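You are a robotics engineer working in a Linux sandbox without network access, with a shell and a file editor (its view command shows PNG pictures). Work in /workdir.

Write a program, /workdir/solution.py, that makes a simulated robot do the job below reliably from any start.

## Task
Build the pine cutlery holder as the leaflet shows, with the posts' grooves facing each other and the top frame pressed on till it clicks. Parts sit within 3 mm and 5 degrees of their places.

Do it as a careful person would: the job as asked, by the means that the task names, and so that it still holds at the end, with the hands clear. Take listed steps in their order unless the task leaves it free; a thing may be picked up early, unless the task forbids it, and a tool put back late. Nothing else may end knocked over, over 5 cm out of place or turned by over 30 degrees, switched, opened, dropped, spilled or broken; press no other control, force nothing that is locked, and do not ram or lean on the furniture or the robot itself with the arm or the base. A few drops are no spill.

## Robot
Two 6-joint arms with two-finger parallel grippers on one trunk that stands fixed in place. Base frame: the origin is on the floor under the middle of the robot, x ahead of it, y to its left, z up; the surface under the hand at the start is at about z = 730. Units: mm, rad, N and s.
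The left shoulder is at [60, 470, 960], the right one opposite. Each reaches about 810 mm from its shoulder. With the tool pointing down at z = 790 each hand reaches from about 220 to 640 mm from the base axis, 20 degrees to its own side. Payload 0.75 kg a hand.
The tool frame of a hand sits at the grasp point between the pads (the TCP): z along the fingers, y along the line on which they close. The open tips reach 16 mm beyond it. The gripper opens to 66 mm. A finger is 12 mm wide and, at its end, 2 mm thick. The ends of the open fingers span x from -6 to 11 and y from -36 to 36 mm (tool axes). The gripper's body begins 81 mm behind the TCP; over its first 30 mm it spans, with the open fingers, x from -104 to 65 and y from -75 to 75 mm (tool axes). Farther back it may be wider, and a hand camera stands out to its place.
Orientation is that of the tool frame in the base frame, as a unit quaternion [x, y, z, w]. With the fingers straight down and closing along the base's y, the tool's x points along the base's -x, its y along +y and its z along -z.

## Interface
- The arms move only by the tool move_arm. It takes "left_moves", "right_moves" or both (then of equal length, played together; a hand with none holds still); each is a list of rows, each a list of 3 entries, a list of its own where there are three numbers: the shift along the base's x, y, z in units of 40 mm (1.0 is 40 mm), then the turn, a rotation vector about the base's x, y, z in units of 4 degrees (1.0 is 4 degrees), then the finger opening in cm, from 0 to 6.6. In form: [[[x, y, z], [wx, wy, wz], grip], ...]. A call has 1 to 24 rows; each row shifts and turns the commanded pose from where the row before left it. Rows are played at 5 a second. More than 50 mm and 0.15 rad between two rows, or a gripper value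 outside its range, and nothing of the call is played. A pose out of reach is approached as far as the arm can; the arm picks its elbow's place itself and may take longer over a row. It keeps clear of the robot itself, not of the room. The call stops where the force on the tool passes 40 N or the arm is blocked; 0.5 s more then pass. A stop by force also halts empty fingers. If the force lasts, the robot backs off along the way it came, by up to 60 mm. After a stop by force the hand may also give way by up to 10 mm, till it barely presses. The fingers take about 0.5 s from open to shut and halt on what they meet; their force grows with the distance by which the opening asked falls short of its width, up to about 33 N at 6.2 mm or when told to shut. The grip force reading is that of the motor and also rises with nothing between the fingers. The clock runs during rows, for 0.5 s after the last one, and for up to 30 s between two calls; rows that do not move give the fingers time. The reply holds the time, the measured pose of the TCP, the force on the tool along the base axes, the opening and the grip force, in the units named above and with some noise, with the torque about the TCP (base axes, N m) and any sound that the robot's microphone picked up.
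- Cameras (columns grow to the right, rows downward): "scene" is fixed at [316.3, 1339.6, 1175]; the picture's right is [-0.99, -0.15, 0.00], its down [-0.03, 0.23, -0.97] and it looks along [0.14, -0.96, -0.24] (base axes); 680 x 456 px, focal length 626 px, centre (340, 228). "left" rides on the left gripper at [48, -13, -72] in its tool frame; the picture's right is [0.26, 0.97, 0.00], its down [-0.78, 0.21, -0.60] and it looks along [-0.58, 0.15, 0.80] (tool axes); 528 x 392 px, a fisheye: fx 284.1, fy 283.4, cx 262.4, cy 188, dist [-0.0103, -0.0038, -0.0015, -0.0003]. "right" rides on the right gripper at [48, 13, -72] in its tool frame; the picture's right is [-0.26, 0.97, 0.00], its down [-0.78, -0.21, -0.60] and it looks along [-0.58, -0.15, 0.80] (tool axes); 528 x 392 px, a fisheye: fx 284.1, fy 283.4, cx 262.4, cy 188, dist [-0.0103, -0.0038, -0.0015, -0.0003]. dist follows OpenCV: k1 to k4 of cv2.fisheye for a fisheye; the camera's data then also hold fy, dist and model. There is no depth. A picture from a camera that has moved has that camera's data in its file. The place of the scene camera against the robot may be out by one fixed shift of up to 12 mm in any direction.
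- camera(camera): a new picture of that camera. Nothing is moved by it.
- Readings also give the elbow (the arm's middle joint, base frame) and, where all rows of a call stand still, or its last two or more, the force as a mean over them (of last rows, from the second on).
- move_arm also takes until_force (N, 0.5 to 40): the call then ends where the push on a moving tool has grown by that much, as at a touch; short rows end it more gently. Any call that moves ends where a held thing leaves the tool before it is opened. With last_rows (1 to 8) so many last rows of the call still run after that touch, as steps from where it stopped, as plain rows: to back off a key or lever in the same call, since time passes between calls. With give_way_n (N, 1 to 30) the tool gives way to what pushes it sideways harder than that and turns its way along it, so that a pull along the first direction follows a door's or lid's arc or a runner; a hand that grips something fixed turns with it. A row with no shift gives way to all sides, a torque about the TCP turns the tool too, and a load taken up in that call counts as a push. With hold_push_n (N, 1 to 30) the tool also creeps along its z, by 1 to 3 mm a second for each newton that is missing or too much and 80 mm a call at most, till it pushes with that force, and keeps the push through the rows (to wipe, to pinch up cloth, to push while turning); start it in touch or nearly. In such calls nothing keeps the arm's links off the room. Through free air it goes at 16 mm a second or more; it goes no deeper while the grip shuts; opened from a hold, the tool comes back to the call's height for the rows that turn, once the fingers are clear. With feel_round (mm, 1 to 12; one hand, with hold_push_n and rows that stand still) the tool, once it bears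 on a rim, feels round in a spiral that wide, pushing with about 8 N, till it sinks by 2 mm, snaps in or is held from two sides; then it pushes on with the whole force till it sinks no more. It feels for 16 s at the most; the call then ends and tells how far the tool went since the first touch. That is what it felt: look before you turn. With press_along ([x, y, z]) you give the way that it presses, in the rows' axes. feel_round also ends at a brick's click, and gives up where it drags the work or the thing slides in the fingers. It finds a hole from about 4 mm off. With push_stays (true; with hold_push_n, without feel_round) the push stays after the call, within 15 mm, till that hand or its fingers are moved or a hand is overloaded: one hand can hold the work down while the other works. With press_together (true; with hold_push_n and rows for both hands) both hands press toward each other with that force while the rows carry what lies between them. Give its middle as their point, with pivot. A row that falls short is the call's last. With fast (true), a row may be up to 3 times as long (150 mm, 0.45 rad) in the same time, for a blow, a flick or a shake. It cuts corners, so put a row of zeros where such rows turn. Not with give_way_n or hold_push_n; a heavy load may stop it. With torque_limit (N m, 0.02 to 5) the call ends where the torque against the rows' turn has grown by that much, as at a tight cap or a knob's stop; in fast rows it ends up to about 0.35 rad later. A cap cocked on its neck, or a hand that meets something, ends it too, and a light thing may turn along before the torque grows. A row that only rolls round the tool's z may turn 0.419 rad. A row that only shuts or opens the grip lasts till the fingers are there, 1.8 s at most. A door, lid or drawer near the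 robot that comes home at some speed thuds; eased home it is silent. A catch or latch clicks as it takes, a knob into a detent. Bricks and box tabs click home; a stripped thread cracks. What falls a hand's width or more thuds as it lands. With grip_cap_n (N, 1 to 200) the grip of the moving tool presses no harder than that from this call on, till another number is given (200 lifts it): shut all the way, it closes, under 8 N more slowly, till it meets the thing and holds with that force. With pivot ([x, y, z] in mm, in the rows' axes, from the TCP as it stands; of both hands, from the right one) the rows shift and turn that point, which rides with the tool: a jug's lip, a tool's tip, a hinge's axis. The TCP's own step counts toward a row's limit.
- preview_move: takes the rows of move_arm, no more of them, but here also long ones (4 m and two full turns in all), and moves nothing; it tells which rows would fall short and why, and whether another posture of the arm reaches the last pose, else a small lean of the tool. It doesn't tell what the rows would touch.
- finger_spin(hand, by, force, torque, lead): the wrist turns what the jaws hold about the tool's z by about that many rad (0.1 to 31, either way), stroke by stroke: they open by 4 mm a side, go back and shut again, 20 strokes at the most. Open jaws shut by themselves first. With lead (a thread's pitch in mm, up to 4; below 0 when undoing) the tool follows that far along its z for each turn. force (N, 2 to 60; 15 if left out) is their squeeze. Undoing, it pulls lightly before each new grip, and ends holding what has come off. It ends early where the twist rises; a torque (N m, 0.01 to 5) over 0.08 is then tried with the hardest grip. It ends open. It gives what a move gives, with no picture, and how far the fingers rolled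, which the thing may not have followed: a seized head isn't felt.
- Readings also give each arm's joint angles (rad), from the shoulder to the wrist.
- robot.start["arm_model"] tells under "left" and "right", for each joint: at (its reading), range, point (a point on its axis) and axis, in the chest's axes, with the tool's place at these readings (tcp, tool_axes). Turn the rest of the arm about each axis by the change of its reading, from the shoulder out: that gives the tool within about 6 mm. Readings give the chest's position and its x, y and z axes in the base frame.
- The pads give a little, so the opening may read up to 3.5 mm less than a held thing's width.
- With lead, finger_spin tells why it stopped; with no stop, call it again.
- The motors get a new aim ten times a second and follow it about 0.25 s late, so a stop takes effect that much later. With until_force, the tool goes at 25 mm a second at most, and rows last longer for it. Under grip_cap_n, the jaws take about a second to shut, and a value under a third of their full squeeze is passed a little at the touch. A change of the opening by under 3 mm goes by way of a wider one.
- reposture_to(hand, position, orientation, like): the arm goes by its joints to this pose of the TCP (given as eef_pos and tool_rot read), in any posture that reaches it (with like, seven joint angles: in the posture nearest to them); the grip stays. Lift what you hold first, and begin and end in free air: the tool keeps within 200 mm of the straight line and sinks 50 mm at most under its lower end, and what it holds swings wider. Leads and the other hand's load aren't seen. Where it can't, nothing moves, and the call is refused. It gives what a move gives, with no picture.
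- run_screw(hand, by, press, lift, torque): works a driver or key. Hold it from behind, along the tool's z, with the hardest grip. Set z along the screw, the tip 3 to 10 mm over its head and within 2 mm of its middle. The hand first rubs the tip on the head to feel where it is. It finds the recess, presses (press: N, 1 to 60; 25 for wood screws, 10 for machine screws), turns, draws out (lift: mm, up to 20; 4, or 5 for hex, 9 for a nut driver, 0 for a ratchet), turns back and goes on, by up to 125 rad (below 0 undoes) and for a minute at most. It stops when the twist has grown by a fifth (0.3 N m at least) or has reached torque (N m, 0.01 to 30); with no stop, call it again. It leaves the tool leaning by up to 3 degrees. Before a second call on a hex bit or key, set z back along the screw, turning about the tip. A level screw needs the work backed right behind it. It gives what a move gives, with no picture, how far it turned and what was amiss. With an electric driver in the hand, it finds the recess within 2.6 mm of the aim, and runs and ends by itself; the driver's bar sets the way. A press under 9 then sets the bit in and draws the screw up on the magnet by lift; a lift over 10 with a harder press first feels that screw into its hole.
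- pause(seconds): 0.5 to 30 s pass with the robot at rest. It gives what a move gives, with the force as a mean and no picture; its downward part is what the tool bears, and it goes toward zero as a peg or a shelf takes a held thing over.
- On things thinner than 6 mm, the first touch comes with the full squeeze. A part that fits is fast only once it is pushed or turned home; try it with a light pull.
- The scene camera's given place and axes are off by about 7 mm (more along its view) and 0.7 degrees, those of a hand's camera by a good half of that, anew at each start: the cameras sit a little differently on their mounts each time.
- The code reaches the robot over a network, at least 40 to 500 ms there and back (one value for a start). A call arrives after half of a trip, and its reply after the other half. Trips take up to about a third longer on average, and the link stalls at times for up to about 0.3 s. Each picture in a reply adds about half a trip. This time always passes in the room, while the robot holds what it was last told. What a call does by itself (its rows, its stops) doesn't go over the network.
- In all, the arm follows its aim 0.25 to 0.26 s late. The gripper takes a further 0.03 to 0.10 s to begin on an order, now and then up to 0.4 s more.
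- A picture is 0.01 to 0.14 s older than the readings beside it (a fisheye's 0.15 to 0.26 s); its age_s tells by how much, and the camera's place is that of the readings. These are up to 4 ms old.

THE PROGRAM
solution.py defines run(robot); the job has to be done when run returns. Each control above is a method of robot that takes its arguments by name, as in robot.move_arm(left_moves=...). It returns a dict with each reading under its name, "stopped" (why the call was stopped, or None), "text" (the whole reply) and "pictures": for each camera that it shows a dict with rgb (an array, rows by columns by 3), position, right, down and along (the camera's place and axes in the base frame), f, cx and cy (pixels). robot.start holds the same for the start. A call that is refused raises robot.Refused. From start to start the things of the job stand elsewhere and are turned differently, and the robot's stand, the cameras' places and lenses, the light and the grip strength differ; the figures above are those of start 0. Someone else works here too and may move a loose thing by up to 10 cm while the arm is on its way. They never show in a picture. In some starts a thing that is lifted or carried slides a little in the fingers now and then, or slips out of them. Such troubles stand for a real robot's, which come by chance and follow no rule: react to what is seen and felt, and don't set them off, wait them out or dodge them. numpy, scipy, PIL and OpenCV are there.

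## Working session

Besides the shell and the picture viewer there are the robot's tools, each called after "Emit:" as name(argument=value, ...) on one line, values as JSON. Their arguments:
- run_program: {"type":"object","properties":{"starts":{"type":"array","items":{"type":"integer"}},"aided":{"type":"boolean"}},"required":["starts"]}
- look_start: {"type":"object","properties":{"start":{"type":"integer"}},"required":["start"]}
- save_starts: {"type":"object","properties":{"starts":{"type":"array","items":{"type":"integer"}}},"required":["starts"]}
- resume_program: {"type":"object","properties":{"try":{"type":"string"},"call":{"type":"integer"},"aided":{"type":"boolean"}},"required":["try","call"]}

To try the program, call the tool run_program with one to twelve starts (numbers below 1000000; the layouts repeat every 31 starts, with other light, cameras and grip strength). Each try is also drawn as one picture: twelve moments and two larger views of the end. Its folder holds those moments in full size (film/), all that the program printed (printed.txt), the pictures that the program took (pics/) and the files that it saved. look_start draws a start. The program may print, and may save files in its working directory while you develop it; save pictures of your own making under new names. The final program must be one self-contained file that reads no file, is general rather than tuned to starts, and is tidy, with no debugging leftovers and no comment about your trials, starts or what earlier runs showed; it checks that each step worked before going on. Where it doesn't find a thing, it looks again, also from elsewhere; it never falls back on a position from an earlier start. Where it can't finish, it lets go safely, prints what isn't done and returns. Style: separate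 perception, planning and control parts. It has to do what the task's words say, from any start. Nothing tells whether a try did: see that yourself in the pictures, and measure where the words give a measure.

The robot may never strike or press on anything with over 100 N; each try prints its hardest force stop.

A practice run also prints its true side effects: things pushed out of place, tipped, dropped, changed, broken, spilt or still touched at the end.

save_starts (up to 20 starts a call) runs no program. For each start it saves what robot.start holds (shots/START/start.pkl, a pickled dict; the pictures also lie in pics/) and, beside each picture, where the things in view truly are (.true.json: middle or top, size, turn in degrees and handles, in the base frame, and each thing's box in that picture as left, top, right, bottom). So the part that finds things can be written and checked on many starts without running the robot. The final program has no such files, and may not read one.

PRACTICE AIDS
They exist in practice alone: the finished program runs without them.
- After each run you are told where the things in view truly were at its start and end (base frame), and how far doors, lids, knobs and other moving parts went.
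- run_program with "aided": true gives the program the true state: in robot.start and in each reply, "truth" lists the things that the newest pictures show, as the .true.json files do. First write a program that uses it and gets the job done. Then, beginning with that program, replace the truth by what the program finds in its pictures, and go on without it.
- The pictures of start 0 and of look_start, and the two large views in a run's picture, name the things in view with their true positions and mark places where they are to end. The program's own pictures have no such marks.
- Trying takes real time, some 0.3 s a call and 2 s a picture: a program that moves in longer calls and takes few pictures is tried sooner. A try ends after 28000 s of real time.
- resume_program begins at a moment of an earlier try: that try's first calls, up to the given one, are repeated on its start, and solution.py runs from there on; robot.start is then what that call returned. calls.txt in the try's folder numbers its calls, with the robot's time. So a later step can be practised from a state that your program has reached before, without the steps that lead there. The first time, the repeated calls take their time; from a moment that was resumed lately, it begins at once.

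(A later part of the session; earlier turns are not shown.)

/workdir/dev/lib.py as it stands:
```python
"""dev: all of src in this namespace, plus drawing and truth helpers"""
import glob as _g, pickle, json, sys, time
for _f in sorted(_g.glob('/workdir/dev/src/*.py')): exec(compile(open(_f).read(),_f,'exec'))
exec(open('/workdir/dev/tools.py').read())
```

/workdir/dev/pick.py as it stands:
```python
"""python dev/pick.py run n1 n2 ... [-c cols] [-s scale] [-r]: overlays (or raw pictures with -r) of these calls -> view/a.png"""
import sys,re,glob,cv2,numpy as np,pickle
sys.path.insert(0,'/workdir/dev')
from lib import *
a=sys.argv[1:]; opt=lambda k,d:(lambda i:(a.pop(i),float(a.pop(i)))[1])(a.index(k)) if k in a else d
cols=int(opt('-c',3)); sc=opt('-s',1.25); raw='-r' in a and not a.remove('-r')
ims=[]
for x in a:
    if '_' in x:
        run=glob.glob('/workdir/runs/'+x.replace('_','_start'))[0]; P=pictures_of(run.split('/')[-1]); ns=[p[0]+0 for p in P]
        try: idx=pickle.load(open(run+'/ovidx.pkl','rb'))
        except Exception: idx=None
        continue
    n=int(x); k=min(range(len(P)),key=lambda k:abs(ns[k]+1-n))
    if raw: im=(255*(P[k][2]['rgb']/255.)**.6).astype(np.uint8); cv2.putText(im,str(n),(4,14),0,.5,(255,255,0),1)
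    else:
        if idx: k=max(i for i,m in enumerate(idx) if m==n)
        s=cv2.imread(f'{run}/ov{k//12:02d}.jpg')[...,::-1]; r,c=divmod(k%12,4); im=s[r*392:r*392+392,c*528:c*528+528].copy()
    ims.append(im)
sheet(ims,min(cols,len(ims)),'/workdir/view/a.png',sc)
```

Emit:
run_program(starts=[160,161,162,163,168,169,171,172,174,176,178,179])

```text
start 160: the program ran to its end; ended at 1004 s after 556 calls; force stops 0; side effects: none; picture: runs/026_start160/film.png
truly, at the start (base frame, mm): pine base middle [468.0, -100.0, 740.0], turned 158.0 degrees; corner post middle [382.0, 247.0, 793.0], turned 3.0 degrees; corner post middle [385.0, 181.0, 793.0], turned -87.0 degrees; corner post middle [388.0, 115.0, 793.0], turned -177.0 degrees; corner post middle [391.0, 49.0, 793.0], turned 3.0 degrees; wide panel middle [469.0, 151.0, 782.0], turned 93.0 degrees; wide panel middle [553.0, 155.0, 782.0], turned 93.0 degrees; narrow panel middle [370.0, -265.0, 782.0], turned -90.0 degrees; narrow panel middle [455.0, -265.0, 782.0], turned -90.0 degrees; narrow panel middle [540.0, -265.0, 782.0], turned -90.0 degrees; top frame middle [416.0, -437.0, 752.0], turned 106.0 degrees; panel board middle [455.0, -340.0, 743.0], turned -90.0 degrees; post board middle [471.0, 151.0, 743.0], turned -87.0 degrees; cup middle [714.0, -217.0, 767.0], turned -86.0 degrees; saucer middle [713.0, -200.0, 741.0], turned -90.0 degrees
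truly, at the end (base frame, mm): pine base middle [387.0, -97.0, 740.0], turned -85.0 degrees; corner post middle [344.0, -39.0, 791.0], turned -86.0 degrees; corner post middle [355.0, -162.0, 791.0], turned 5.0 degrees; corner post middle [418.0, -32.0, 791.0], turned -175.0 degrees; corner post middle [429.0, -156.0, 791.0], turned 95.0 degrees; wide panel middle [352.0, -101.0, 794.0], turned -85.0 degrees; wide panel middle [421.0, -94.0, 794.0], turned 95.0 degrees; narrow panel middle [381.0, -35.0, 794.0], turned -175.0 degrees; narrow panel middle [392.0, -159.0, 794.0], turned -174.0 degrees; narrow panel middle [385.0, -98.0, 794.0], turned -175.0 degrees; top frame middle [387.0, -97.0, 852.0], turned 95.0 degrees; panel board middle [455.0, -340.0, 743.0], turned -90.0 degrees
truly, parts that move: kettle lid turns from 0 (shut) to 82 (open) degrees: -0 at the start, -0 to -0 on the way, -0 at the end; kettle switch turns from 0 (shut) to 14 (open) degrees: 0 at the start, 0 to 0 on the way, 0 at the end
[556 t1004]  cl20:1 [Sr0c] cl10:1 cl15:3 cr15:10 wl15:1 wl25:23b1 er0:12 er-5:10 dr-5:1 !snap tr0:3 | cpu 88s

start 161: the program ran to its end; ended at 787 s after 561 calls; force stops 0; side effects: none; picture: runs/026_start161/film.png
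truly, at the start (base frame, mm): pine base middle [522.0, -74.0, 740.0], turned 10.0 degrees; corner post middle [367.0, 274.0, 793.0], turned -1.0 degrees; corner post middle [365.0, 208.0, 793.0], turned -91.0 degrees; corner post middle [364.0, 142.0, 793.0], turned 179.0 degrees; corner post middle [362.0, 76.0, 793.0], turned -1.0 degrees; wide panel middle [447.0, 172.0, 782.0], turned 89.0 degrees; wide panel middle [532.0, 170.0, 782.0], turned 89.0 degrees; narrow panel middle [354.0, -316.0, 782.0], turned -84.0 degrees; narrow panel middle [439.0, -307.0, 782.0], turned -84.0 degrees; narrow panel middle [523.0, -297.0, 782.0], turned -84.0 degrees; top frame middle [411.0, -493.0, 752.0], turned -131.0 degrees; panel board middle [447.0, -381.0, 743.0], turned -84.0 degrees; post board middle [450.0, 172.0, 743.0], turned -91.0 degrees; cup middle [714.0, -267.0, 767.0], turned -86.0 degrees
truly, at the end (base frame, mm): pine base middle [362.0, -69.0, 740.0], turned 80.0 degrees; corner post middle [336.0, -1.0, 791.0], turned -100.0 degrees; corner post middle [316.0, -124.0, 791.0], turned -10.0 degrees; corner post middle [409.0, -14.0, 791.0], turned 170.0 degrees; corner post middle [389.0, -136.0, 791.0], turned 80.0 degrees; wide panel middle [328.0, -63.0, 794.0], turned -100.0 degrees; wide panel middle [396.0, -75.0, 794.0], turned 81.0 degrees; narrow panel middle [352.0, -130.0, 794.0], turned 170.0 degrees; narrow panel middle [372.0, -8.0, 794.0], turned 170.0 degrees; narrow panel middle [361.0, -69.0, 794.0], turned 170.0 degrees; top frame middle [362.0, -69.0, 852.0], turned -100.0 degrees; panel board middle [446.0, -381.0, 743.0], turned -84.0 degrees
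truly, parts that move: kettle lid turns from 0 (shut) to 82 (open) degrees: -0 at the start, -0 to -0 on the way, -0 at the end
[561 t787]  Pr30 Pr20 cl0:1 [Sr0c] cl0:5 cl10:2 cr15:1 wl5:9b1 wl20:13b1 er5:2 er-5:5 dr-5:3 !snap tr0:2 | cpu 91s

start 162: the program ran to its end; ended at 803 s after 537 calls; force stops 0; side effects: none; picture: runs/026_start162/film.png
truly, at the start (base frame, mm): pine base middle [496.0, -8.0, 740.0], turned 76.0 degrees; corner post middle [342.0, 366.0, 793.0], turned 1.0 degrees; corner post middle [343.0, 300.0, 793.0], turned -89.0 degrees; corner post middle [344.0, 234.0, 793.0], turned -179.0 degrees; corner post middle [346.0, 168.0, 793.0], turned 1.0 degrees; wide panel middle [426.0, 268.0, 782.0], turned 91.0 degrees; wide panel middle [511.0, 270.0, 782.0], turned 91.0 degrees; narrow panel middle [321.0, -230.0, 782.0], turned -92.0 degrees; narrow panel middle [406.0, -233.0, 782.0], turned -92.0 degrees; narrow panel middle [491.0, -237.0, 782.0], turned -92.0 degrees; top frame middle [519.0, -358.0, 752.0], turned -154.0 degrees; post board middle [429.0, 268.0, 743.0], turned -89.0 degrees; panel board middle [403.0, -308.0, 743.0], turned -92.0 degrees; cup middle [664.0, -167.0, 767.0], turned -86.0 degrees; silver sachet middle [637.0, -2.0, 733.0]; saucer middle [663.0, -150.0, 741.0], turned -90.0 degrees
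truly, at the end (base frame, mm): pine base middle [322.0, -70.0, 740.0], turned 84.0 degrees; corner post middle [291.0, -5.0, 791.0], turned -96.0 degrees; corner post middle [365.0, -12.0, 791.0], turned 174.0 degrees; corner post middle [353.0, -136.0, 791.0], turned 84.0 degrees; corner post middle [279.0, -129.0, 791.0], turned -6.0 degrees; wide panel middle [356.0, -74.0, 794.0], turned 84.0 degrees; wide panel middle [287.0, -68.0, 794.0], turned -95.0 degrees; narrow panel middle [316.0, -132.0, 794.0], turned 174.0 degrees; narrow panel middle [328.0, -9.0, 794.0], turned 174.0 degrees; narrow panel middle [320.0, -71.0, 794.0], turned 174.0 degrees; top frame middle [322.0, -70.0, 852.0], turned -96.0 degrees; panel board middle [403.0, -308.0, 743.0], turned -92.0 degrees; post board middle [428.0, 268.0, 743.0], turned -89.0 degrees
truly, parts that move: kettle lid turns from 0 (shut) to 82 (open) degrees: -0 at the start, -0 to -0 on the way, -0 at the end
[537 t803]  Pl20 Pr20 Pr10 cl0:2 cl10:10 cl0:1 cl15:11 wl0:4 wl0:2 er-5:1 [Sr0e] er0:5 dr-5:8 !snap tr0:1 | cpu 97s

start 163: the program ran to its end; ended at 3193 s after 1936 calls; force stops 0; side effects: none; picture: runs/026_start163/film.png
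truly, at the start (base frame, mm): pine base middle [532.0, -41.0, 740.0], turned 3.0 degrees; corner post middle [427.0, 349.0, 793.0], turned 1.0 degrees; corner post middle [428.0, 283.0, 793.0], turned -89.0 degrees; corner post middle [429.0, 217.0, 793.0], turned -179.0 degrees; corner post middle [430.0, 151.0, 793.0], turned 1.0 degrees; wide panel middle [511.0, 250.0, 782.0], turned 91.0 degrees; wide panel middle [596.0, 252.0, 782.0], turned 91.0 degrees; narrow panel middle [420.0, -215.0, 782.0], turned -90.0 degrees; narrow panel middle [505.0, -215.0, 782.0], turned -90.0 degrees; narrow panel middle [590.0, -215.0, 782.0], turned -90.0 degrees; top frame middle [581.0, -331.0, 752.0], turned 17.0 degrees; panel board middle [505.0, -290.0, 743.0], turned -90.0 degrees; post board middle [514.0, 250.0, 743.0], turned -89.0 degrees; cup middle [764.0, -167.0, 767.0], turned -86.0 degrees
truly, at the end (base frame, mm): pine base middle [454.0, -59.0, 740.0], turned -16.0 degrees; corner post middle [384.0, -77.0, 791.0], turned -16.0 degrees; corner post middle [405.0, -6.0, 791.0], turned -107.0 degrees; corner post middle [524.0, -41.0, 791.0], turned 164.0 degrees; corner post middle [503.0, -112.0, 791.0], turned 74.0 degrees; wide panel middle [444.0, -92.0, 794.0], turned -16.0 degrees; wide panel middle [463.0, -26.0, 794.0], turned 163.0 degrees; narrow panel middle [394.0, -42.0, 794.0], turned -106.0 degrees; narrow panel middle [514.0, -76.0, 794.0], turned -106.0 degrees; narrow panel middle [453.0, -60.0, 794.0], turned -107.0 degrees; top frame middle [454.0, -59.0, 852.0], turned 164.0 degrees
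truly, parts that move: kettle lid turns from 0 (shut) to 82 (open) degrees: -0 at the start, -0 to -0 on the way, -0 at the end
[1936 t3193]  Pr0 <25:base is not where it was.> Pr20 Pr20 Pl10 Pr20 <119:corner post stuck on its way down.> <255:corner post did not go in.> <417:corner post did not go in.> <576:corner post did not go in.> <757:corner post did not go in.> <939:corner post did not go in.> <1119:corner post did not go in.> <1274:corner post did not go in.> cl45:43b9 [Sl45c] cl0:6 cl5:2 cl20:6 wl5:5 wl10:5 er0:3 [Sr0w] er0:5 dr5:1 !snap tr5:2 | cpu 276s

start 168: the program ran to its end; ended at 2218 s after 1379 calls; force stops 0; side effects: none; picture: runs/026_start168/film.png
truly, at the start (base frame, mm): pine base middle [497.0, -101.0, 740.0], turned -37.0 degrees; corner post middle [436.0, 269.0, 793.0], turned -4.0 degrees; corner post middle [431.0, 203.0, 793.0], turned -94.0 degrees; corner post middle [426.0, 137.0, 793.0], turned 176.0 degrees; corner post middle [421.0, 71.0, 793.0], turned -4.0 degrees; wide panel middle [511.0, 163.0, 782.0], turned 86.0 degrees; wide panel middle [595.0, 157.0, 782.0], turned 86.0 degrees; narrow panel middle [378.0, -300.0, 782.0], turned -97.0 degrees; narrow panel middle [462.0, -311.0, 782.0], turned -97.0 degrees; narrow panel middle [546.0, -322.0, 782.0], turned -97.0 degrees; top frame middle [382.0, -487.0, 752.0], turned -84.0 degrees; panel board middle [453.0, -385.0, 743.0], turned -97.0 degrees; post board middle [513.0, 163.0, 743.0], turned -94.0 degrees; cup middle [714.0, -267.0, 767.0], turned -86.0 degrees; saucer middle [713.0, -250.0, 741.0], turned -90.0 degrees; silver sachet middle [687.0, -102.0, 733.0]
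truly, at the end (base frame, mm): pine base middle [363.0, -70.0, 740.0], turned 79.0 degrees; corner post middle [338.0, -2.0, 791.0], turned -101.0 degrees; corner post middle [315.0, -124.0, 791.0], turned -11.0 degrees; corner post middle [411.0, -16.0, 791.0], turned 169.0 degrees; corner post middle [388.0, -138.0, 791.0], turned 79.0 degrees; wide panel middle [329.0, -64.0, 794.0], turned -101.0 degrees; wide panel middle [397.0, -77.0, 794.0], turned 79.0 degrees; narrow panel middle [352.0, -131.0, 794.0], turned 169.0 degrees; narrow panel middle [374.0, -9.0, 794.0], turned 169.0 degrees; narrow panel middle [361.0, -70.0, 794.0], turned 169.0 degrees; top frame middle [363.0, -70.0, 852.0], turned -101.0 degrees; panel board middle [452.0, -385.0, 743.0], turned -97.0 degrees
truly, parts that move: kettle lid turns from 0 (shut) to 82 (open) degrees: -0 at the start, -0 to -0 on the way, -0 at the end
[1379 t2218]  Pr10 cl5:5 [Sr5c] cl0:6 cl15:3 cr25:7 ~7 wl5:13 <476:wide panel did not go in.> <607:wide panel did not go in.> <664:wide panel stuck on its way down.> <829:wide panel did not go in.> <969:wide panel did not go in.> <1116:wide panel did not go in.> proud8 wl25:1 er5:4 er-5:3 dr-5:8 !snap tr0:2 | cpu 207s

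start 169: the program ran to its end; ended at 996 s after 691 calls; force stops 0; side effects: none; picture: runs/026_start169/film.png
truly, at the start (base frame, mm): pine base middle [523.0, 66.0, 740.0], turned -173.0 degrees; corner post middle [357.0, 433.0, 793.0], turned -1.0 degrees; corner post middle [356.0, 367.0, 793.0], turned -91.0 degrees; corner post middle [354.0, 301.0, 793.0], turned 179.0 degrees; corner post middle [353.0, 235.0, 793.0], turned -1.0 degrees; wide panel middle [438.0, 331.0, 782.0], turned 89.0 degrees; wide panel middle [523.0, 329.0, 782.0], turned 89.0 degrees; narrow panel middle [362.0, -113.0, 782.0], turned -82.0 degrees; narrow panel middle [446.0, -101.0, 782.0], turned -82.0 degrees; narrow panel middle [531.0, -89.0, 782.0], turned -82.0 degrees; top frame middle [418.0, -268.0, 752.0], turned -162.0 degrees; panel board middle [457.0, -175.0, 743.0], turned -82.0 degrees; post board middle [440.0, 331.0, 743.0], turned -91.0 degrees; cup middle [714.0, -67.0, 767.0], turned -86.0 degrees; saucer middle [713.0, -50.0, 741.0], turned -90.0 degrees
truly, at the end (base frame, mm): pine base middle [382.0, 40.0, 740.0], turned -176.0 degrees; corner post middle [317.0, 73.0, 791.0], turned -86.0 degrees; corner post middle [441.0, 81.0, 791.0], turned -175.0 degrees; corner post middle [446.0, 7.0, 791.0], turned 94.0 degrees; corner post middle [322.0, -1.0, 791.0], turned 4.0 degrees; wide panel middle [379.0, 75.0, 794.0], turned -176.0 degrees; wide panel middle [384.0, 6.0, 794.0], turned 4.0 degrees; narrow panel middle [444.0, 45.0, 794.0], turned -86.0 degrees; narrow panel middle [320.0, 35.0, 794.0], turned -86.0 degrees; narrow panel middle [381.0, 40.0, 794.0], turned -86.0 degrees; top frame middle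 [382.0, 40.0, 852.0], turned -176.0 degrees; post board middle [440.0, 331.0, 743.0], turned -91.0 degrees
truly, parts that move: kettle switch turns from 0 (shut) to 14 (open) degrees: 0 at the start, 0 to 0 on the way, 0 at the end; kettle lid turns from 0 (shut) to 82 (open) degrees: -0 at the start, -0 to -0 on the way, -0 at the end
[691 t996]  Pl30 Pl20 cl5:8 cl0:16b1 cl0:9 cl15:2 wl0:13 [Sl0w] wl5:8 er5:10b2 el25:10 dr-15:13b1 !snap tr15:3 | cpu 110s

start 171: the program ran to its end; ended at 1871 s after 1110 calls; force stops 0; side effects: none; picture: runs/026_start171/film.png
truly, at the start (base frame, mm): pine base middle [523.0, -130.0, 740.0], turned 171.0 degrees; corner post middle [452.0, 257.0, 793.0], turned -16.0 degrees; corner post middle [434.0, 194.0, 793.0], turned -106.0 degrees; corner post middle [416.0, 131.0, 793.0], turned 164.0 degrees; corner post middle [397.0, 67.0, 793.0], turned -16.0 degrees; wide panel middle [504.0, 138.0, 782.0], turned 74.0 degrees; wide panel middle [585.0, 115.0, 782.0], turned 74.0 degrees; narrow panel middle [372.0, -318.0, 782.0], turned -94.0 degrees; narrow panel middle [456.0, -324.0, 782.0], turned -94.0 degrees; narrow panel middle [541.0, -329.0, 782.0], turned -94.0 degrees; top frame middle [470.0, -507.0, 752.0], turned 40.0 degrees; panel board middle [452.0, -399.0, 743.0], turned -94.0 degrees; cup middle [714.0, -267.0, 767.0], turned -86.0 degrees; saucer middle [713.0, -250.0, 741.0], turned -90.0 degrees; silver sachet middle [687.0, -102.0, 733.0]; post board middle [506.0, 138.0, 743.0], turned -106.0 degrees
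truly, at the end (base frame, mm): pine base middle [410.0, -175.0, 740.0], turned -10.0 degrees; corner post middle [477.0, -150.0, 791.0], turned 170.0 degrees; corner post middle [464.0, -222.0, 791.0], turned 80.0 degrees; corner post middle [343.0, -200.0, 791.0], turned -10.0 degrees; corner post middle [356.0, -127.0, 791.0], turned -100.0 degrees; wide panel middle [416.0, -141.0, 794.0], turned 169.0 degrees; wide panel middle [585.0, 115.0, 782.0], turned 74.0 degrees; narrow panel middle [372.0, -318.0, 782.0], turned -94.0 degrees; narrow panel middle [456.0, -324.0, 782.0], turned -94.0 degrees; narrow panel middle [541.0, -329.0, 782.0], turned -94.0 degrees; top frame middle [470.0, -507.0, 752.0], turned 40.0 degrees; panel board middle [452.0, -399.0, 743.0], turned -94.0 degrees
truly, parts that move: kettle lid turns from 0 (shut) to 82 (open) degrees: -0 at the start, -0 to -0 on the way, -0 at the end
[1110 t1871]  Pr20 <25:base is not where it was.> Pr0 Pr10 cl0:2 cl15:9 cr20:3 [Sr0c] cl5:2 [Sr0c] [Sr0c] proud3 wl5:26b2 <413:no arm can fit wide panel.> [Sr5w] [Sr0w] [Sr0w] <489:no arm can fit wide panel.> [Sr0w] <527:no arm can fit wide panel.> [Sr0w] [Sr0w] <585:no arm can fit wide panel.> [Sr0w] [Sr0w] <645:no arm can fit wide panel.> [Sr0w] <684:no arm can fit wide panel.> [Sr0w] [Sr0w] <739:no arm can fit wide panel.> [Sr0w] [Sr0w] [Sr0w] <813:no arm can fit wide panel.> [Sr0w] <853:no arm can fit wide panel.> [Sr0w] [Sr0w] [Sr0w] [Sr0w] <956:no arm can fit wide panel.> [Sr0w] <991:no arm can fit wide panel.> [Sr0w] [Sr0w] <1053:no arm can fit wide panel.> [Sr0w] [Sr0w] <1107:no arm can fit wide panel.> | cpu 212s

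start 172: the program ran to its end; ended at 1106 s after 764 calls; force stops 0; side effects: none; picture: runs/026_start172/film.png
truly, at the start (base frame, mm): pine base middle [562.0, 65.0, 740.0], turned 37.0 degrees; corner post middle [435.0, 429.0, 793.0], turned 4.0 degrees; corner post middle [440.0, 364.0, 793.0], turned -86.0 degrees; corner post middle [445.0, 298.0, 793.0], turned -176.0 degrees; corner post middle [450.0, 232.0, 793.0], turned 4.0 degrees; wide panel middle [525.0, 336.0, 782.0], turned 94.0 degrees; wide panel middle [609.0, 342.0, 782.0], turned 94.0 degrees; narrow panel middle [420.0, -115.0, 782.0], turned -90.0 degrees; narrow panel middle [505.0, -115.0, 782.0], turned -90.0 degrees; narrow panel middle [590.0, -115.0, 782.0], turned -90.0 degrees; top frame middle [572.0, -254.0, 752.0], turned -54.0 degrees; panel board middle [505.0, -190.0, 743.0], turned -90.0 degrees
truly, at the end (base frame, mm): pine base middle [451.0, 23.0, 740.0], turned 180.0 degrees; corner post middle [388.0, -13.0, 791.0], turned -1.0 degrees; corner post middle [389.0, 61.0, 791.0], turned -90.0 degrees; corner post middle [513.0, 60.0, 791.0], turned 180.0 degrees; corner post middle [512.0, -14.0, 791.0], turned 90.0 degrees; wide panel middle [450.0, -11.0, 794.0], turned -1.0 degrees; wide panel middle [451.0, 58.0, 794.0], turned 179.0 degrees; narrow panel middle [389.0, 24.0, 794.0], turned 90.0 degrees; narrow panel middle [513.0, 23.0, 794.0], turned -90.0 degrees; narrow panel middle [450.0, 23.0, 794.0], turned -91.0 degrees; top frame middle [451.0, 23.0, 852.0], turned -1.0 degrees
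truly, parts that move: kettle lid turns from 0 (shut) to 82 (open) degrees: -0 at the start, -0 to -0 on the way, -0 at the end
[764 t1106]  Pl20 Pl10 Pl10 Pl20 Pl20 Pl10 Pl20 cl35:9b1 [Sr30c] cl0:4 cl10:6 cl0:4 wl0:3 wl5:5 [Sl0w] [Sl0w] [Sl0w] [Sl0w] er30:12b2 [Sl0w] er-15:6 dr-30:2 !snap tr25:7b4 | cpu 129s

start 174: the program ran to its end; ended at 1630 s after 854 calls; force stops 0; side effects: none; picture: runs/026_start174/film.png
truly, at the start (base frame, mm): pine base middle [497.0, 90.0, 740.0], turned 8.0 degrees; corner post middle [441.0, 468.0, 793.0], turned -4.0 degrees; corner post middle [436.0, 402.0, 793.0], turned -94.0 degrees; corner post middle [431.0, 336.0, 793.0], turned 176.0 degrees; corner post middle [426.0, 270.0, 793.0], turned -4.0 degrees; wide panel middle [516.0, 362.0, 782.0], turned 86.0 degrees; wide panel middle [600.0, 355.0, 782.0], turned 86.0 degrees; narrow panel middle [420.0, -115.0, 782.0], turned -90.0 degrees; narrow panel middle [505.0, -115.0, 782.0], turned -90.0 degrees; narrow panel middle [590.0, -115.0, 782.0], turned -90.0 degrees; top frame middle [444.0, -247.0, 752.0], turned 6.0 degrees; post board middle [518.0, 362.0, 743.0], turned -94.0 degrees; panel board middle [505.0, -190.0, 743.0], turned -90.0 degrees
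truly, at the end (base frame, mm): pine base middle [463.0, 66.0, 740.0], turned -35.0 degrees; corner post middle [391.0, 71.0, 791.0], turned -35.0 degrees; corner post middle [581.0, 27.0, 750.0], turned -35.0 degrees; corner post middle [433.0, 131.0, 791.0], turned -125.0 degrees; corner post middle [492.0, 0.0, 791.0], turned 55.0 degrees; wide panel middle [482.0, 95.0, 794.0], turned 146.0 degrees; wide panel middle [443.0, 37.0, 794.0], turned -35.0 degrees; narrow panel middle [420.0, -115.0, 782.0], turned -90.0 degrees; narrow panel middle [411.0, 101.0, 794.0], turned -124.0 degrees; narrow panel middle [590.0, -115.0, 782.0], turned -90.0 degrees; top frame middle [444.0, -247.0, 752.0], turned 6.0 degrees; post board middle [518.0, 362.0, 743.0], turned -94.0 degrees
truly, parts that move: kettle lid turns from 0 (shut) to 82 (open) degrees: -0 at the start, -0 to -0 on the way, -0 at the end
[854 t1630]  Pl10 Pl10 cl0:2 cl0:5 cl15:5 cl20:1 wl0:7 <373:wide panel did not go in.> ~19 wl0:2 !right hand out of reach, approached as far as the  <481:right arm's move ended early: out of reach.> <502:end panel is not in fingers as it should be.> <522:end panel is not in fingers as it should be.> <542:end panel is not in fingers as it should be.> <562:end panel is not in fingers as it should be.> <583:end panel is not in fingers as it should be.> <603:end panel is not in fingers as it should be.> <623:end panel is not in fingers as it should be.> <647:end panel is not in fingers as it should be.> <700:base is not where it should be.> <732:base is not where it should be.> <780:base is not where it should be.> <851:base is not where it should be.> | cpu 155s

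start 176: the program ran to its end; ended at 1649 s after 1004 calls; force stops 0; side effects: none; picture: runs/026_start176/film.png
truly, at the start (base frame, mm): pine base middle [535.0, -110.0, 740.0], turned -159.0 degrees; corner post middle [425.0, 258.0, 793.0], turned 2.0 degrees; corner post middle [427.0, 192.0, 793.0], turned -88.0 degrees; corner post middle [430.0, 126.0, 793.0], turned -178.0 degrees; corner post middle [433.0, 60.0, 793.0], turned 2.0 degrees; wide panel middle [511.0, 161.0, 782.0], turned 92.0 degrees; wide panel middle [596.0, 164.0, 782.0], turned 92.0 degrees; narrow panel middle [417.0, -282.0, 782.0], turned -90.0 degrees; narrow panel middle [502.0, -282.0, 782.0], turned -90.0 degrees; narrow panel middle [587.0, -282.0, 782.0], turned -90.0 degrees; top frame middle [455.0, -453.0, 752.0], turned 164.0 degrees; panel board middle [502.0, -357.0, 743.0], turned -90.0 degrees; post board middle [514.0, 161.0, 743.0], turned -88.0 degrees; cup middle [764.0, -217.0, 767.0], turned -86.0 degrees; saucer middle [763.0, -200.0, 741.0], turned -90.0 degrees
truly, at the end (base frame, mm): pine base middle [445.0, -132.0, 740.0], turned 172.0 degrees; corner post middle [378.0, -160.0, 791.0], turned -9.0 degrees; corner post middle [512.0, -105.0, 791.0], turned 171.0 degrees; corner post middle [501.0, -178.0, 791.0], turned 82.0 degrees; corner post middle [389.0, -87.0, 791.0], turned -98.0 degrees; wide panel middle [440.0, -167.0, 794.0], turned -9.0 degrees; wide panel middle [450.0, -98.0, 794.0], turned 171.0 degrees; narrow panel middle [384.0, -123.0, 794.0], turned -99.0 degrees; narrow panel middle [506.0, -142.0, 794.0], turned -99.0 degrees; narrow panel middle [444.0, -134.0, 794.0], turned -99.0 degrees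; top frame middle [445.0, -132.0, 852.0], turned 171.0 degrees; panel board middle [501.0, -358.0, 743.0], turned -90.0 degrees
truly, parts that move: kettle lid turns from 0 (shut) to 82 (open) degrees: -0 at the start, -0 to -0 on the way, -0 at the end
[1004 t1649]  Pr0 Pr0 Pr30 Pr30 cl35:4 [Sr0c] cl10:4 [Sr-5c] cl15:6 cr30:2 <450:wide panel did not go in.> <587:wide panel did not go in.> ~8 wl30:8 [Sr0c] ~18 wl25:19 er0:4 [Sr0e] er5:10 dr0:6 !snap tr0:3 | cpu 161s

start 178: the program ran to its end; ended at 969 s after 635 calls; force stops 0; side effects: none; picture: runs/026_start178/film.png
truly, at the start (base frame, mm): pine base middle [412.0, -76.0, 740.0], turned 22.0 degrees; corner post middle [273.0, 304.0, 793.0], turned 4.0 degrees; corner post middle [278.0, 238.0, 793.0], turned -86.0 degrees; corner post middle [282.0, 172.0, 793.0], turned -176.0 degrees; corner post middle [286.0, 106.0, 793.0], turned 4.0 degrees; wide panel middle [362.0, 210.0, 782.0], turned 94.0 degrees; wide panel middle [447.0, 215.0, 782.0], turned 94.0 degrees; narrow panel middle [284.0, -248.0, 782.0], turned -94.0 degrees; narrow panel middle [369.0, -254.0, 782.0], turned -94.0 degrees; narrow panel middle [454.0, -259.0, 782.0], turned -94.0 degrees; top frame middle [473.0, -391.0, 752.0], turned 133.0 degrees; panel board middle [364.0, -329.0, 743.0], turned -94.0 degrees; post board middle [365.0, 210.0, 743.0], turned -86.0 degrees; cup middle [614.0, -217.0, 767.0], turned -86.0 degrees; saucer middle [613.0, -200.0, 741.0], turned -90.0 degrees; silver sachet middle [587.0, -52.0, 733.0]
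truly, at the end (base frame, mm): pine base middle [329.0, -4.0, 740.0], turned 5.0 degrees; corner post middle [264.0, 28.0, 791.0], turned -85.0 degrees; corner post middle [388.0, 37.0, 791.0], turned -174.0 degrees; corner post middle [393.0, -37.0, 791.0], turned 95.0 degrees; corner post middle [270.0, -46.0, 792.0], turned 5.0 degrees; wide panel middle [325.0, 30.0, 794.0], turned -176.0 degrees; wide panel middle [331.0, -39.0, 794.0], turned 4.0 degrees; narrow panel middle [391.0, 1.0, 794.0], turned -86.0 degrees; narrow panel middle [267.0, -10.0, 794.0], turned -86.0 degrees; narrow panel middle [328.0, -6.0, 794.0], turned -85.0 degrees; top frame middle [329.0, -4.0, 852.0], turned -176.0 degrees; panel board middle [364.0, -329.0, 743.0], turned -94.0 degrees; post board middle [365.0, 210.0, 743.0], turned -86.0 degrees
truly, parts that move: kettle lid turns from 0 (shut) to 82 (open) degrees: -0 at the start, -0 to -0 on the way, -0 at the end
[635 t969]  Pr10 Pr-10 cl5:8 cl0:11 cl0:1 cl15:28b4 wl0:33b2 wl5:8 er-5:4 er5:8 dr0:2 !snap tr0:1 | cpu 98s

start 179: the program ran to its end; ended at 1352 s after 759 calls; force stops 0; side effects: none; picture: runs/026_start179/film.png
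truly, at the start (base frame, mm): pine base middle [566.0, -14.0, 740.0], turned -165.0 degrees; corner post middle [455.0, 340.0, 793.0], turned 0.0 degrees; corner post middle [454.0, 274.0, 793.0], turned -90.0 degrees; corner post middle [454.0, 208.0, 793.0], turned 180.0 degrees; corner post middle [454.0, 142.0, 793.0], turned 0.0 degrees; wide panel middle [537.0, 240.0, 782.0], turned 90.0 degrees; wide panel middle [622.0, 239.0, 782.0], turned 90.0 degrees; narrow panel middle [431.0, -192.0, 782.0], turned -97.0 degrees; narrow panel middle [516.0, -201.0, 782.0], turned -97.0 degrees; narrow panel middle [600.0, -211.0, 782.0], turned -97.0 degrees; top frame middle [452.0, -303.0, 752.0], turned -176.0 degrees; post board middle [539.0, 240.0, 743.0], turned -90.0 degrees; panel board middle [507.0, -276.0, 743.0], turned -97.0 degrees
truly, at the end (base frame, mm): pine base middle [405.0, -26.0, 740.0], turned -85.0 degrees; corner post middle [448.0, -84.0, 791.0], turned 95.0 degrees; corner post middle [363.0, 33.0, 791.0], turned -85.0 degrees; corner post middle [436.0, 40.0, 791.0], turned -175.0 degrees; corner post middle [374.0, -91.0, 791.0], turned 5.0 degrees; wide panel middle [371.0, -29.0, 794.0], turned -85.0 degrees; wide panel middle [439.0, -23.0, 794.0], turned 95.0 degrees; narrow panel middle [411.0, -87.0, 794.0], turned -174.0 degrees; narrow panel middle [405.0, -26.0, 794.0], turned -174.0 degrees; narrow panel middle [399.0, 36.0, 794.0], turned -175.0 degrees; top frame middle [405.0, -26.0, 852.0], turned 95.0 degrees
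truly, parts that move: kettle lid turns from 0 (shut) to 82 (open) degrees: -0 at the start, -0 to -0 on the way, -0 at the end
[759 t1352]  <162:corner post did not go in.> ~-6 cl45:13b1 [Sr15c] cl5:3 cl0:6 cl20:7 wl5:4 wl25:12 [Sr0w] er0:1 er25:11 dr5:6 !snap tr5:5 | cpu 105s
```

```bash
cd /workdir; grep -n "==\|Setback\|fitted" runs/026_start174/detail.txt | cut -c1-160 | head -24; awk -F'[][ ]' '$2>=205 && $2<=300' runs/026_start174/detail.txt | cut -c1-190
```

```text
7:[21 t41] == push left 10 at [-42. -55.] (491,94,8) -> (493,134,-12)
11:[31 t68] == push left 10 at [20. 55.] (489,125,-10) -> (461,48,-29)
15:[41 t91] == corner post left part 1 lean 0 at [ 2.  0. 86.] slot [-62. -37.] cost 0.0
33:[74 t139] fitted corner post dabs 2 blocked 0 final 0.00 0.00 0.00 0.00 0.00 0.00 part 1:70/0.82/0.91
34:[74 t139] == corner post left part 3 lean 0 at [ 0.  2. 86.] slot [-62.  37.] cost 0.0
56:[112 t196] fitted corner post dabs 5 blocked 0 final 0.00 0.00 0.00 0.00 0.00 0.00 part 3:96/0.69/0.83
57:[112 t196] == corner post left part 2 lean 15 at [-2.  0. 87.] slot [62. 37.] cost 0.8
81:[157 t264] fitted corner post dabs 5 blocked 0 final 0.00 0.00 0.00 0.00 0.00 0.00 part 2:107/0.18/0.79
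82:[157 t264] == corner post left part 4 lean 20 at [-0. -2. 87.] slot [ 62. -37.] cost 0.9
99:[190 t312] fitted corner post dabs 1 blocked 0 final 0.00 0.00 0.00 0.00 0.00 0.00 part 4:100/0.82/0.83
100:[190 t312] == wide panel left part 5 lean 0 at [25.  0. 78.] slot [ 0. 37.] cost 0.2
131:[243 t395] fitted wide panel dabs 7 blocked 0 final 0.00 0.00 0.00 0.00 0.00 0.00 part 5:114/0.32/0.77
132:[243 t395] == wide panel left part 6 lean 0 at [-35.   0.  78.] slot [  0. -37.] cost 0.3
224:[373 t628] Setback: the wide panel did not go in.
229:[386 t659] == wide panel left part 6 lean 0 at [-35.   0.  78.] slot [  0. -37.] cost 0.3
248:[421 t703] fitted wide panel dabs 2 blocked 0 final 0.00 0.00 0.00 0.00 0.00 0.00 part 6:58/0.33/0.83
249:[421 t703] == end panel right part 8 lean 30 at [ 4.  0. 80.] slot [-62.   0.] cost 2.3
286:[481 t799] Setback: the right arm's move ended early: out of reach.
291:[497 t837] == end panel right part 8 lean 30 at [ 4.  0. 80.] slot [-62.   0.] cost 2.3
293:[502 t852] Setback: the end panel is not in the fingers as it should be.
298:[517 t889] == end panel right part 8 lean 30 at [ 4.  0. 80.] slot [-62.   0.] cost 2.3
300:[522 t904] Setback: the end panel is not in the fingers as it should be.
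305:[537 t941] == end panel right part 8 lean 30 at [ 4.  0. 80.] slot [-62.   0.] cost 2.3
307:[542 t956] Setback: the end panel is not in the fingers as it should be.
[205 t346]   dab -0.30 -0.13 103.61 -0.23 0.49 0.20
[207 t347]   lower dz -9.0 h 95.1 seen -1.39 -0.36 94.47 -0.18 0.63 0.21 | read -1.2 -0.2 94.2 | held -1.43 0.22 0.85 -0.47 -1.52 1.04 | F [ 1. -2.  3.] 0.71 0.71 b1,p0,p10,p35,p35
[209 t349]   lower dz -4.6 h 90.8 seen -1.66 -0.44 90.17 -0.15 0.70 0.30 | read -2.0 -0.4 90.3 | held -1.42 0.21 0.82 -0.44 -1.51 1.01 | F [ 2. -1.  3.] 0.70 0.74 b1,p0,p10,p35,p35
[210 t352]   dab 0.24 -1.38 102.60 -0.12 0.22 0.38
[211 t355]   dab 0.36 2.17 98.05 -0.08 0.12 -0.11
[212 t358]   dab 1.43 0.44 99.90 0.00 0.25 -0.26
[214 t359]   lower dz -9.0 h 93.1 seen -0.28 0.49 92.73 0.01 0.35 -0.43 | read -0.0 0.5 92.6 | held -1.41 0.22 0.80 -0.44 -1.48 1.01 | F [ 1. -2.  2.] 0.71 0.74 b1,p0,p10,p35,p35
[215 t363]   dab 1.46 -0.26 100.16 -0.08 -0.16 -0.11
[217 t364]   lower dz -9.0 h 93.7 seen 0.00 -0.16 93.55 -0.03 0.15 -0.08 | read -0.0 -0.3 93.8 | held -1.41 0.22 0.86 -0.42 -1.45 0.96 | F [ 0. -2.  1.] 0.70 0.77 b1,p0,p10,p35,p35
[219 t366]   lower dz -3.2 h 88.5 seen -0.46 -0.31 88.35 -0.02 -0.11 -0.13 | read 0.9 -0.5 88.3 | held -1.42 0.21 0.89 -0.39 -1.44 0.95 | F [ 2. -3.  2.] 0.64 0.77 b1,p0,p10,p35,p35
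[221 t368]   lower dz -2.0 h 87.1 seen -0.60 -0.45 87.10 0.01 -0.01 0.02 | read -1.0 -0.4 87.2 | held -1.43 0.22 0.93 -0.36 -1.45 0.92 | F [ 0. -0.  1.] 0.69 0.78 b1,p0,p10,p35,p35
[223 t370]   lower dz -2.0 h 85.0 seen -0.71 -0.63 84.98 0.10 -0.03 0.04 | read -0.9 -0.4 85.1 | held -1.42 0.23 0.95 -0.38 -1.43 0.94 | F [ 2. -1.  2.] 0.69 0.80 b1,p0,p10,p35,p35
[225 t372]   lower dz -2.0 h 81.8 seen -0.60 -0.72 81.56 0.09 -0.22 -0.05 | read 0.5 -0.9 81.4 | held -1.41 0.20 0.92 -0.34 -1.41 0.91 | F [ 2. -3.  3.] 0.69 0.78 b1,p0,p10,p35,p35
[227 t374]   push_home dz -8.0 h 74.1 seen -0.34 -1.21 73.78 0.02 -0.30 0.24 | read -0.9 -1.2 73.7 | held -1.26 0.17 0.75 -0.34 -1.13 0.84 | F [ 3. -1.  1.] 0.70 0.76 b3,p0,p10,p35,p35
[229 t376]   push_home dz -14.0 h 62.3 seen -0.88 -2.38 62.26 -0.65 -0.07 0.60 | read -0.5 -1.2 61.7 | held -1.21 0.28 0.25 -0.99 -1.31 0.45 | F [1. 0. 2.] 0.84 0.78 b3,p0,p10
[231 t379]   push_home dz -20.0 h 43.3 seen -1.61 -2.34 43.17 -0.59 0.08 0.63 | read -1.1 -2.1 43.2 | held -1.22 0.29 0.23 -0.98 -1.29 0.38 | F [ 2. -2.  3.] 0.83 0.79 b3,p0,p10
[233 t382]   push_home dz -20.0 h 25.4 seen -2.44 -2.10 25.17 -0.63 -0.23 0.66 | read -1.8 -2.4 25.1 | held -1.24 0.31 0.24 -0.98 -1.28 0.34 | F [ 2. -2.  3.] 0.83 0.77 b3,b10,b25,p0,p10
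[235 t385]   push_home dz -20.0 h 12.8 seen -1.40 -2.16 11.89 -0.51 0.98 1.08 | read -2.9 -1.4 11.4 | held -1.10 0.34 0.32 -0.97 -1.49 0.34 | F [ 2. -0.  7.] 0.79 0.67 b3,b10,b25,p0,p10
[237 t387]   push_home dz -16.3 h 5.9 seen -4.00 0.58 2.67 -0.41 3.33 -0.93 | read 2.3 -0.9 1.4 | held -1.24 0.33 0.14 -1.42 -4.04 -0.22 | F [-1.  2. 20.] 0.91 0.76 b3,b10,p0,p10
[239 t390]   push_home dz -9.4 h 4.8 seen -4.81 -1.11 1.19 -0.56 3.76 0.37 | read -6.1 1.0 1.4 | held -1.22 0.37 0.19 -1.45 -4.11 -0.30 | F [-5.  6. 23.] 0.89 0.87 b3,p0,p10
[243 t395] look release ov7 True part 5:116/0.67/0.98 base:54/0.70/0.97 b0,b6,b25 proud 1.8
[243 t395] fitted wide panel dabs 7 blocked 0 final 0.00 0.00 0.00 0.00 0.00 0.00 part 5:114/0.32/0.77
[243 t395] == wide panel left part 6 lean 0 at [-35.   0.  78.] slot [  0. -37.] cost 0.3
[247 t405] look pick ov7 True part 6:80/0.91/0.92 post board:36/1.00/0.96 p0
[249 t408] look pick ov7 True part 6:73/0.85/0.93 post board:20/1.00/0.98 p0
[250 t410] shut 4.6 25.8
[252 t413] look pick held -0.99 0.20 1.15 -0.13 0.11 0.01 part 6:48/0.91/0.90 p4
[256 t421]   carry_over  h 114.2 seen -0.60 -2.69 112.73 -0.03 1.53 -1.19 | read 0.4 -0.7 117.1 | held -0.93 0.12 1.23 -0.12 0.13 0.05 | F [ 10. -10.   2.] 0.83 0.68 b5,b10,b25,p0,p10,p35,p3
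[258 t426]   carry_over  h 101.8 seen -0.72 0.73 101.74 0.26 0.11 0.13 | read -0.6 0.6 101.2 | held -0.91 0.07 1.20 -0.15 0.12 0.13 | F [ 1. -2. -3.] 0.82 0.67 b1,b10,b25,p0,p10
[259 t430]   dab -0.70 -1.33 98.21 -0.14 0.22 0.22
[260 t430]   enter  h 99.0 seen -0.94 -0.96 98.79 -0.14 0.25 0.35 | read -0.7 -1.3 98.2 | held -0.88 0.04 1.13 -0.13 0.14 0.20 | F [ 3. -5.  2.] 0.79 0.70 b1,p0,p10
[261 t433]   dab 1.28 0.55 103.85 -0.26 -0.13 0.25
[263 t434]   lower dz -9.0 h 95.5 seen 1.08 0.48 95.29 -0.24 -0.19 0.19 | read 0.8 0.5 94.8 | held -0.88 0.05 1.06 -0.17 0.09 0.27 | F [ 2. -2.  2.] 0.79 0.68 b1,b10,b25,p0,p10,p35,p35
[265 t437]   lower dz -5.0 h 88.9 seen 0.50 1.03 88.77 -0.23 -0.13 0.25 | read 0.5 0.8 88.9 | held -0.88 0.05 1.00 -0.19 0.03 0.31 | F [ 1. -3.  2.] 0.82 0.70 b1,p0,p10,p35,p35
[266 t441]   dab -0.48 -0.15 101.83 -0.22 0.23 -0.04
[268 t442]   lower dz -9.0 h 91.2 seen -0.43 0.17 90.86 -0.26 0.35 0.11 | read -1.3 0.1 91.1 | held -0.87 0.03 0.97 -0.15 0.03 0.33 | F [ 0. -2.  2.] 0.78 0.70 b1,p0,p10,p35,p35
[270 t444]   lower dz -2.0 h 90.4 seen 0.97 0.37 90.29 -0.13 -0.13 0.16 | read -0.0 0.0 89.8 | held -0.95 0.03 0.53 -0.26 -0.49 0.40 | F [ 1. -2.  2.] 0.71 0.70 b1,b10,b25,p0,p10
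[272 t446]   lower dz -2.0 h 90.1 seen 0.53 1.31 90.02 0.64 0.07 0.13 | read 1.6 0.2 88.9 | held -0.36 -0.09 -0.78 -1.19 -0.33 0.36 | F [ 0. -2.  4.] 0.77 0.67 b1,b10,b25,p0,p10
[272 t446]    blocked [-0.43  0.17  0.  ]
[273 t450]   dab 0.52 -0.68 102.10 0.82 -0.02 0.19
[274 t450]   enter  h 102.7 seen 0.87 -1.10 102.41 0.67 -0.27 0.15 | read 0.5 -0.7 102.1 | held -0.46 -0.08 -0.70 -1.12 -0.57 0.33 | F [ 1. -2.  2.] 0.77 0.66 b1,b10,b25,p0,p10,p35,p35
[275 t454]   dab 0.02 0.58 102.57 0.63 -0.16 0.26
[277 t455]   lower dz -9.0 h 93.7 seen 0.45 0.42 93.55 0.50 -0.19 0.09 | read 0.6 0.5 93.7 | held -0.56 -0.07 -0.57 -1.04 -0.68 0.28 | F [ 1. -2.  2.] 0.80 0.68 b1,b10,b25,p0,p10,p35,p35
[278 t459]   dab 0.49 -0.55 102.28 0.46 -0.44 -0.24
[280 t461]   lower dz -9.0 h 93.8 seen 0.60 -0.18 93.44 0.50 -0.38 -0.09 | read 0.1 -0.4 93.5 | held -0.63 -0.03 -0.44 -1.04 -0.70 0.32 | F [ 1. -1.  2.] 0.78 0.70 b1,p0,p10,p35,p35
[282 t462]   lower dz -3.3 h 90.0 seen 2.03 -0.16 89.45 0.39 -0.53 0.12 | read 1.4 -0.1 89.5 | held -0.79 0.00 -0.25 -0.98 -0.90 0.34 | F [ 2. -3.  4.] 0.79 0.66 b1,b10,b25,p0,p10,p35,p35
[283 t466]   dab 1.18 0.53 100.94 0.35 -0.42 0.16
[285 t468]   lower dz -9.0 h 92.0 seen 1.20 0.76 91.73 0.25 -0.29 0.07 | read 0.5 0.3 91.9 | held -0.81 0.01 -0.20 -0.94 -0.86 0.33 | F [ 0. -1.  2.] 0.79 0.69 b1,b10,b25,p0,p10
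[286 t472]   dab 0.31 1.22 100.52 0.22 -0.18 -0.01
[287 t474]   dab 0.39 0.31 100.73 0.19 -0.44 0.10
[289 t476]   lower dz -9.0 h 92.2 seen 1.27 0.45 91.82 0.19 -0.44 0.21 | read 0.9 0.4 91.8 | held -0.87 0.02 -0.17 -0.95 -0.96 0.35 | F [ 2. -2.  1.] 0.78 0.70 b1,b10,p0,p10
[290 t479]   dab 0.77 -0.97 100.29 0.16 -0.34 0.13
[292 t481]   lower dz -9.0 h 91.2 seen 1.03 -0.48 90.83 0.13 -0.36 0.30 | read 0.1 -0.6 90.6 | held -0.94 0.04 -0.09 -0.97 -1.02 0.35 | F [-0.  0.  2.] 0.80 0.72 b1,p0,p10
[293 t484]   dab 0.26 -1.41 100.66 0.23 -0.32 -0.39
[294 t487]   dab 0.57 -0.45 100.20 0.20 -0.22 0.08
[296 t488]   lower dz -9.0 h 98.5 seen 3.94 -0.49 97.48 0.00 -1.00 -0.38 | read 4.0 -1.2 97.0 | held -1.04 0.09 -0.23 -1.14 -0.98 0.54 | F [ 3. -5. 10.] 0.73 0.66 b1,b10,b25,p0,p10
[297 t492]   dab -1.38 2.25 99.63 0.04 -0.01 -0.13
[298 t495]   dab -1.10 -0.60 99.37 -0.09 0.05 -0.02
[300 t496]   lower dz -8.9 h 96.8 seen 1.75 -1.20 96.43 -0.02 -0.41 0.00 | read 1.7 -1.0 96.4 | held -1.04 0.13 -0.32 -1.25 -0.87 0.68 | F [ 4. -4. 11.] 0.68 0.66 b1,b10,b25,p0,p10,p35,p35
```

```bash
cd /workdir; awk -F'[][ ]' '$2>=140 && $2<=157' runs/026_start174/detail.txt | cut -c1-190; python dev/pick.py 026_174 157 190 225 235 237 243 256 272 300 -c 3 -s 1.25
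```

```text
[141 t249]   lower dz -3.8 h 13.2 seen -0.25 0.95 13.19 1.14 0.79 -0.57 | read 0.6 -0.4 14.6 | held 0.49 0.08 1.36 -0.17 -0.68 -0.23 | F [ 1. -1.  3.] 0.74 0.82 b1,p0,p10
[143 t250]   lower dz -2.0 h 11.9 seen -0.04 0.77 11.87 1.15 0.61 -0.67 | read -0.4 0.7 11.9 | held 0.53 0.07 1.42 -0.12 -0.38 -0.18 | F [ 1. -1.  2.] 0.76 0.83 b1,p0,p10
[145 t252]   lower dz -2.0 h 9.8 seen -0.01 -0.01 9.82 1.14 0.67 -0.47 | read -0.5 0.0 9.9 | held 0.51 0.07 1.41 -0.13 -0.34 -0.15 | F [ 2. -1.  1.] 0.75 0.84 b1,p0,p10
[147 t253]   lower dz -2.0 h 7.6 seen -0.06 -0.03 7.60 1.16 0.69 -0.49 | read -0.1 0.1 7.7 | held 0.52 0.07 1.47 -0.12 -0.36 -0.11 | F [ 2. -2.  2.] 0.76 0.81 b1,p0,p10
[149 t255]   push_home dz -8.0 h 0.2 seen -0.16 -0.08 0.21 1.19 0.87 -0.48 | read 0.0 -0.2 0.1 | held 0.46 0.08 1.45 -0.11 -0.53 -0.04 | F [ 2. -2.  3.] 0.74 0.80 b3,p0,p10
[151 t257]   push_home dz -3.7 h -0.2 seen -1.36 -0.04 -0.20 1.15 0.87 -0.62 | read -1.5 0.2 -0.3 | held 0.42 0.09 1.39 -0.18 -0.27 0.03 | F [ 5. -4.  7.] 0.76 0.81 b3,p0,p10
[153 t258]   push_home dz -3.5 h -0.2 seen -1.48 -0.09 -0.18 1.12 0.66 -0.56 | read -2.4 0.2 -0.2 | held 0.46 0.09 1.31 -0.25 0.18 0.11 | F [ 4. -4.  9.] 0.70 0.86 b3,p0,p10,p35
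[157 t264] look release ov4 True part 2:142/0.87/0.81 base:31/0.72/1.00 b0 proud -0.3
[157 t264] fitted corner post dabs 5 blocked 0 final 0.00 0.00 0.00 0.00 0.00 0.00 part 2:107/0.18/0.79
[157 t264] == corner post left part 4 lean 20 at [-0. -2. 87.] slot [ 62. -37.] cost 0.9
```

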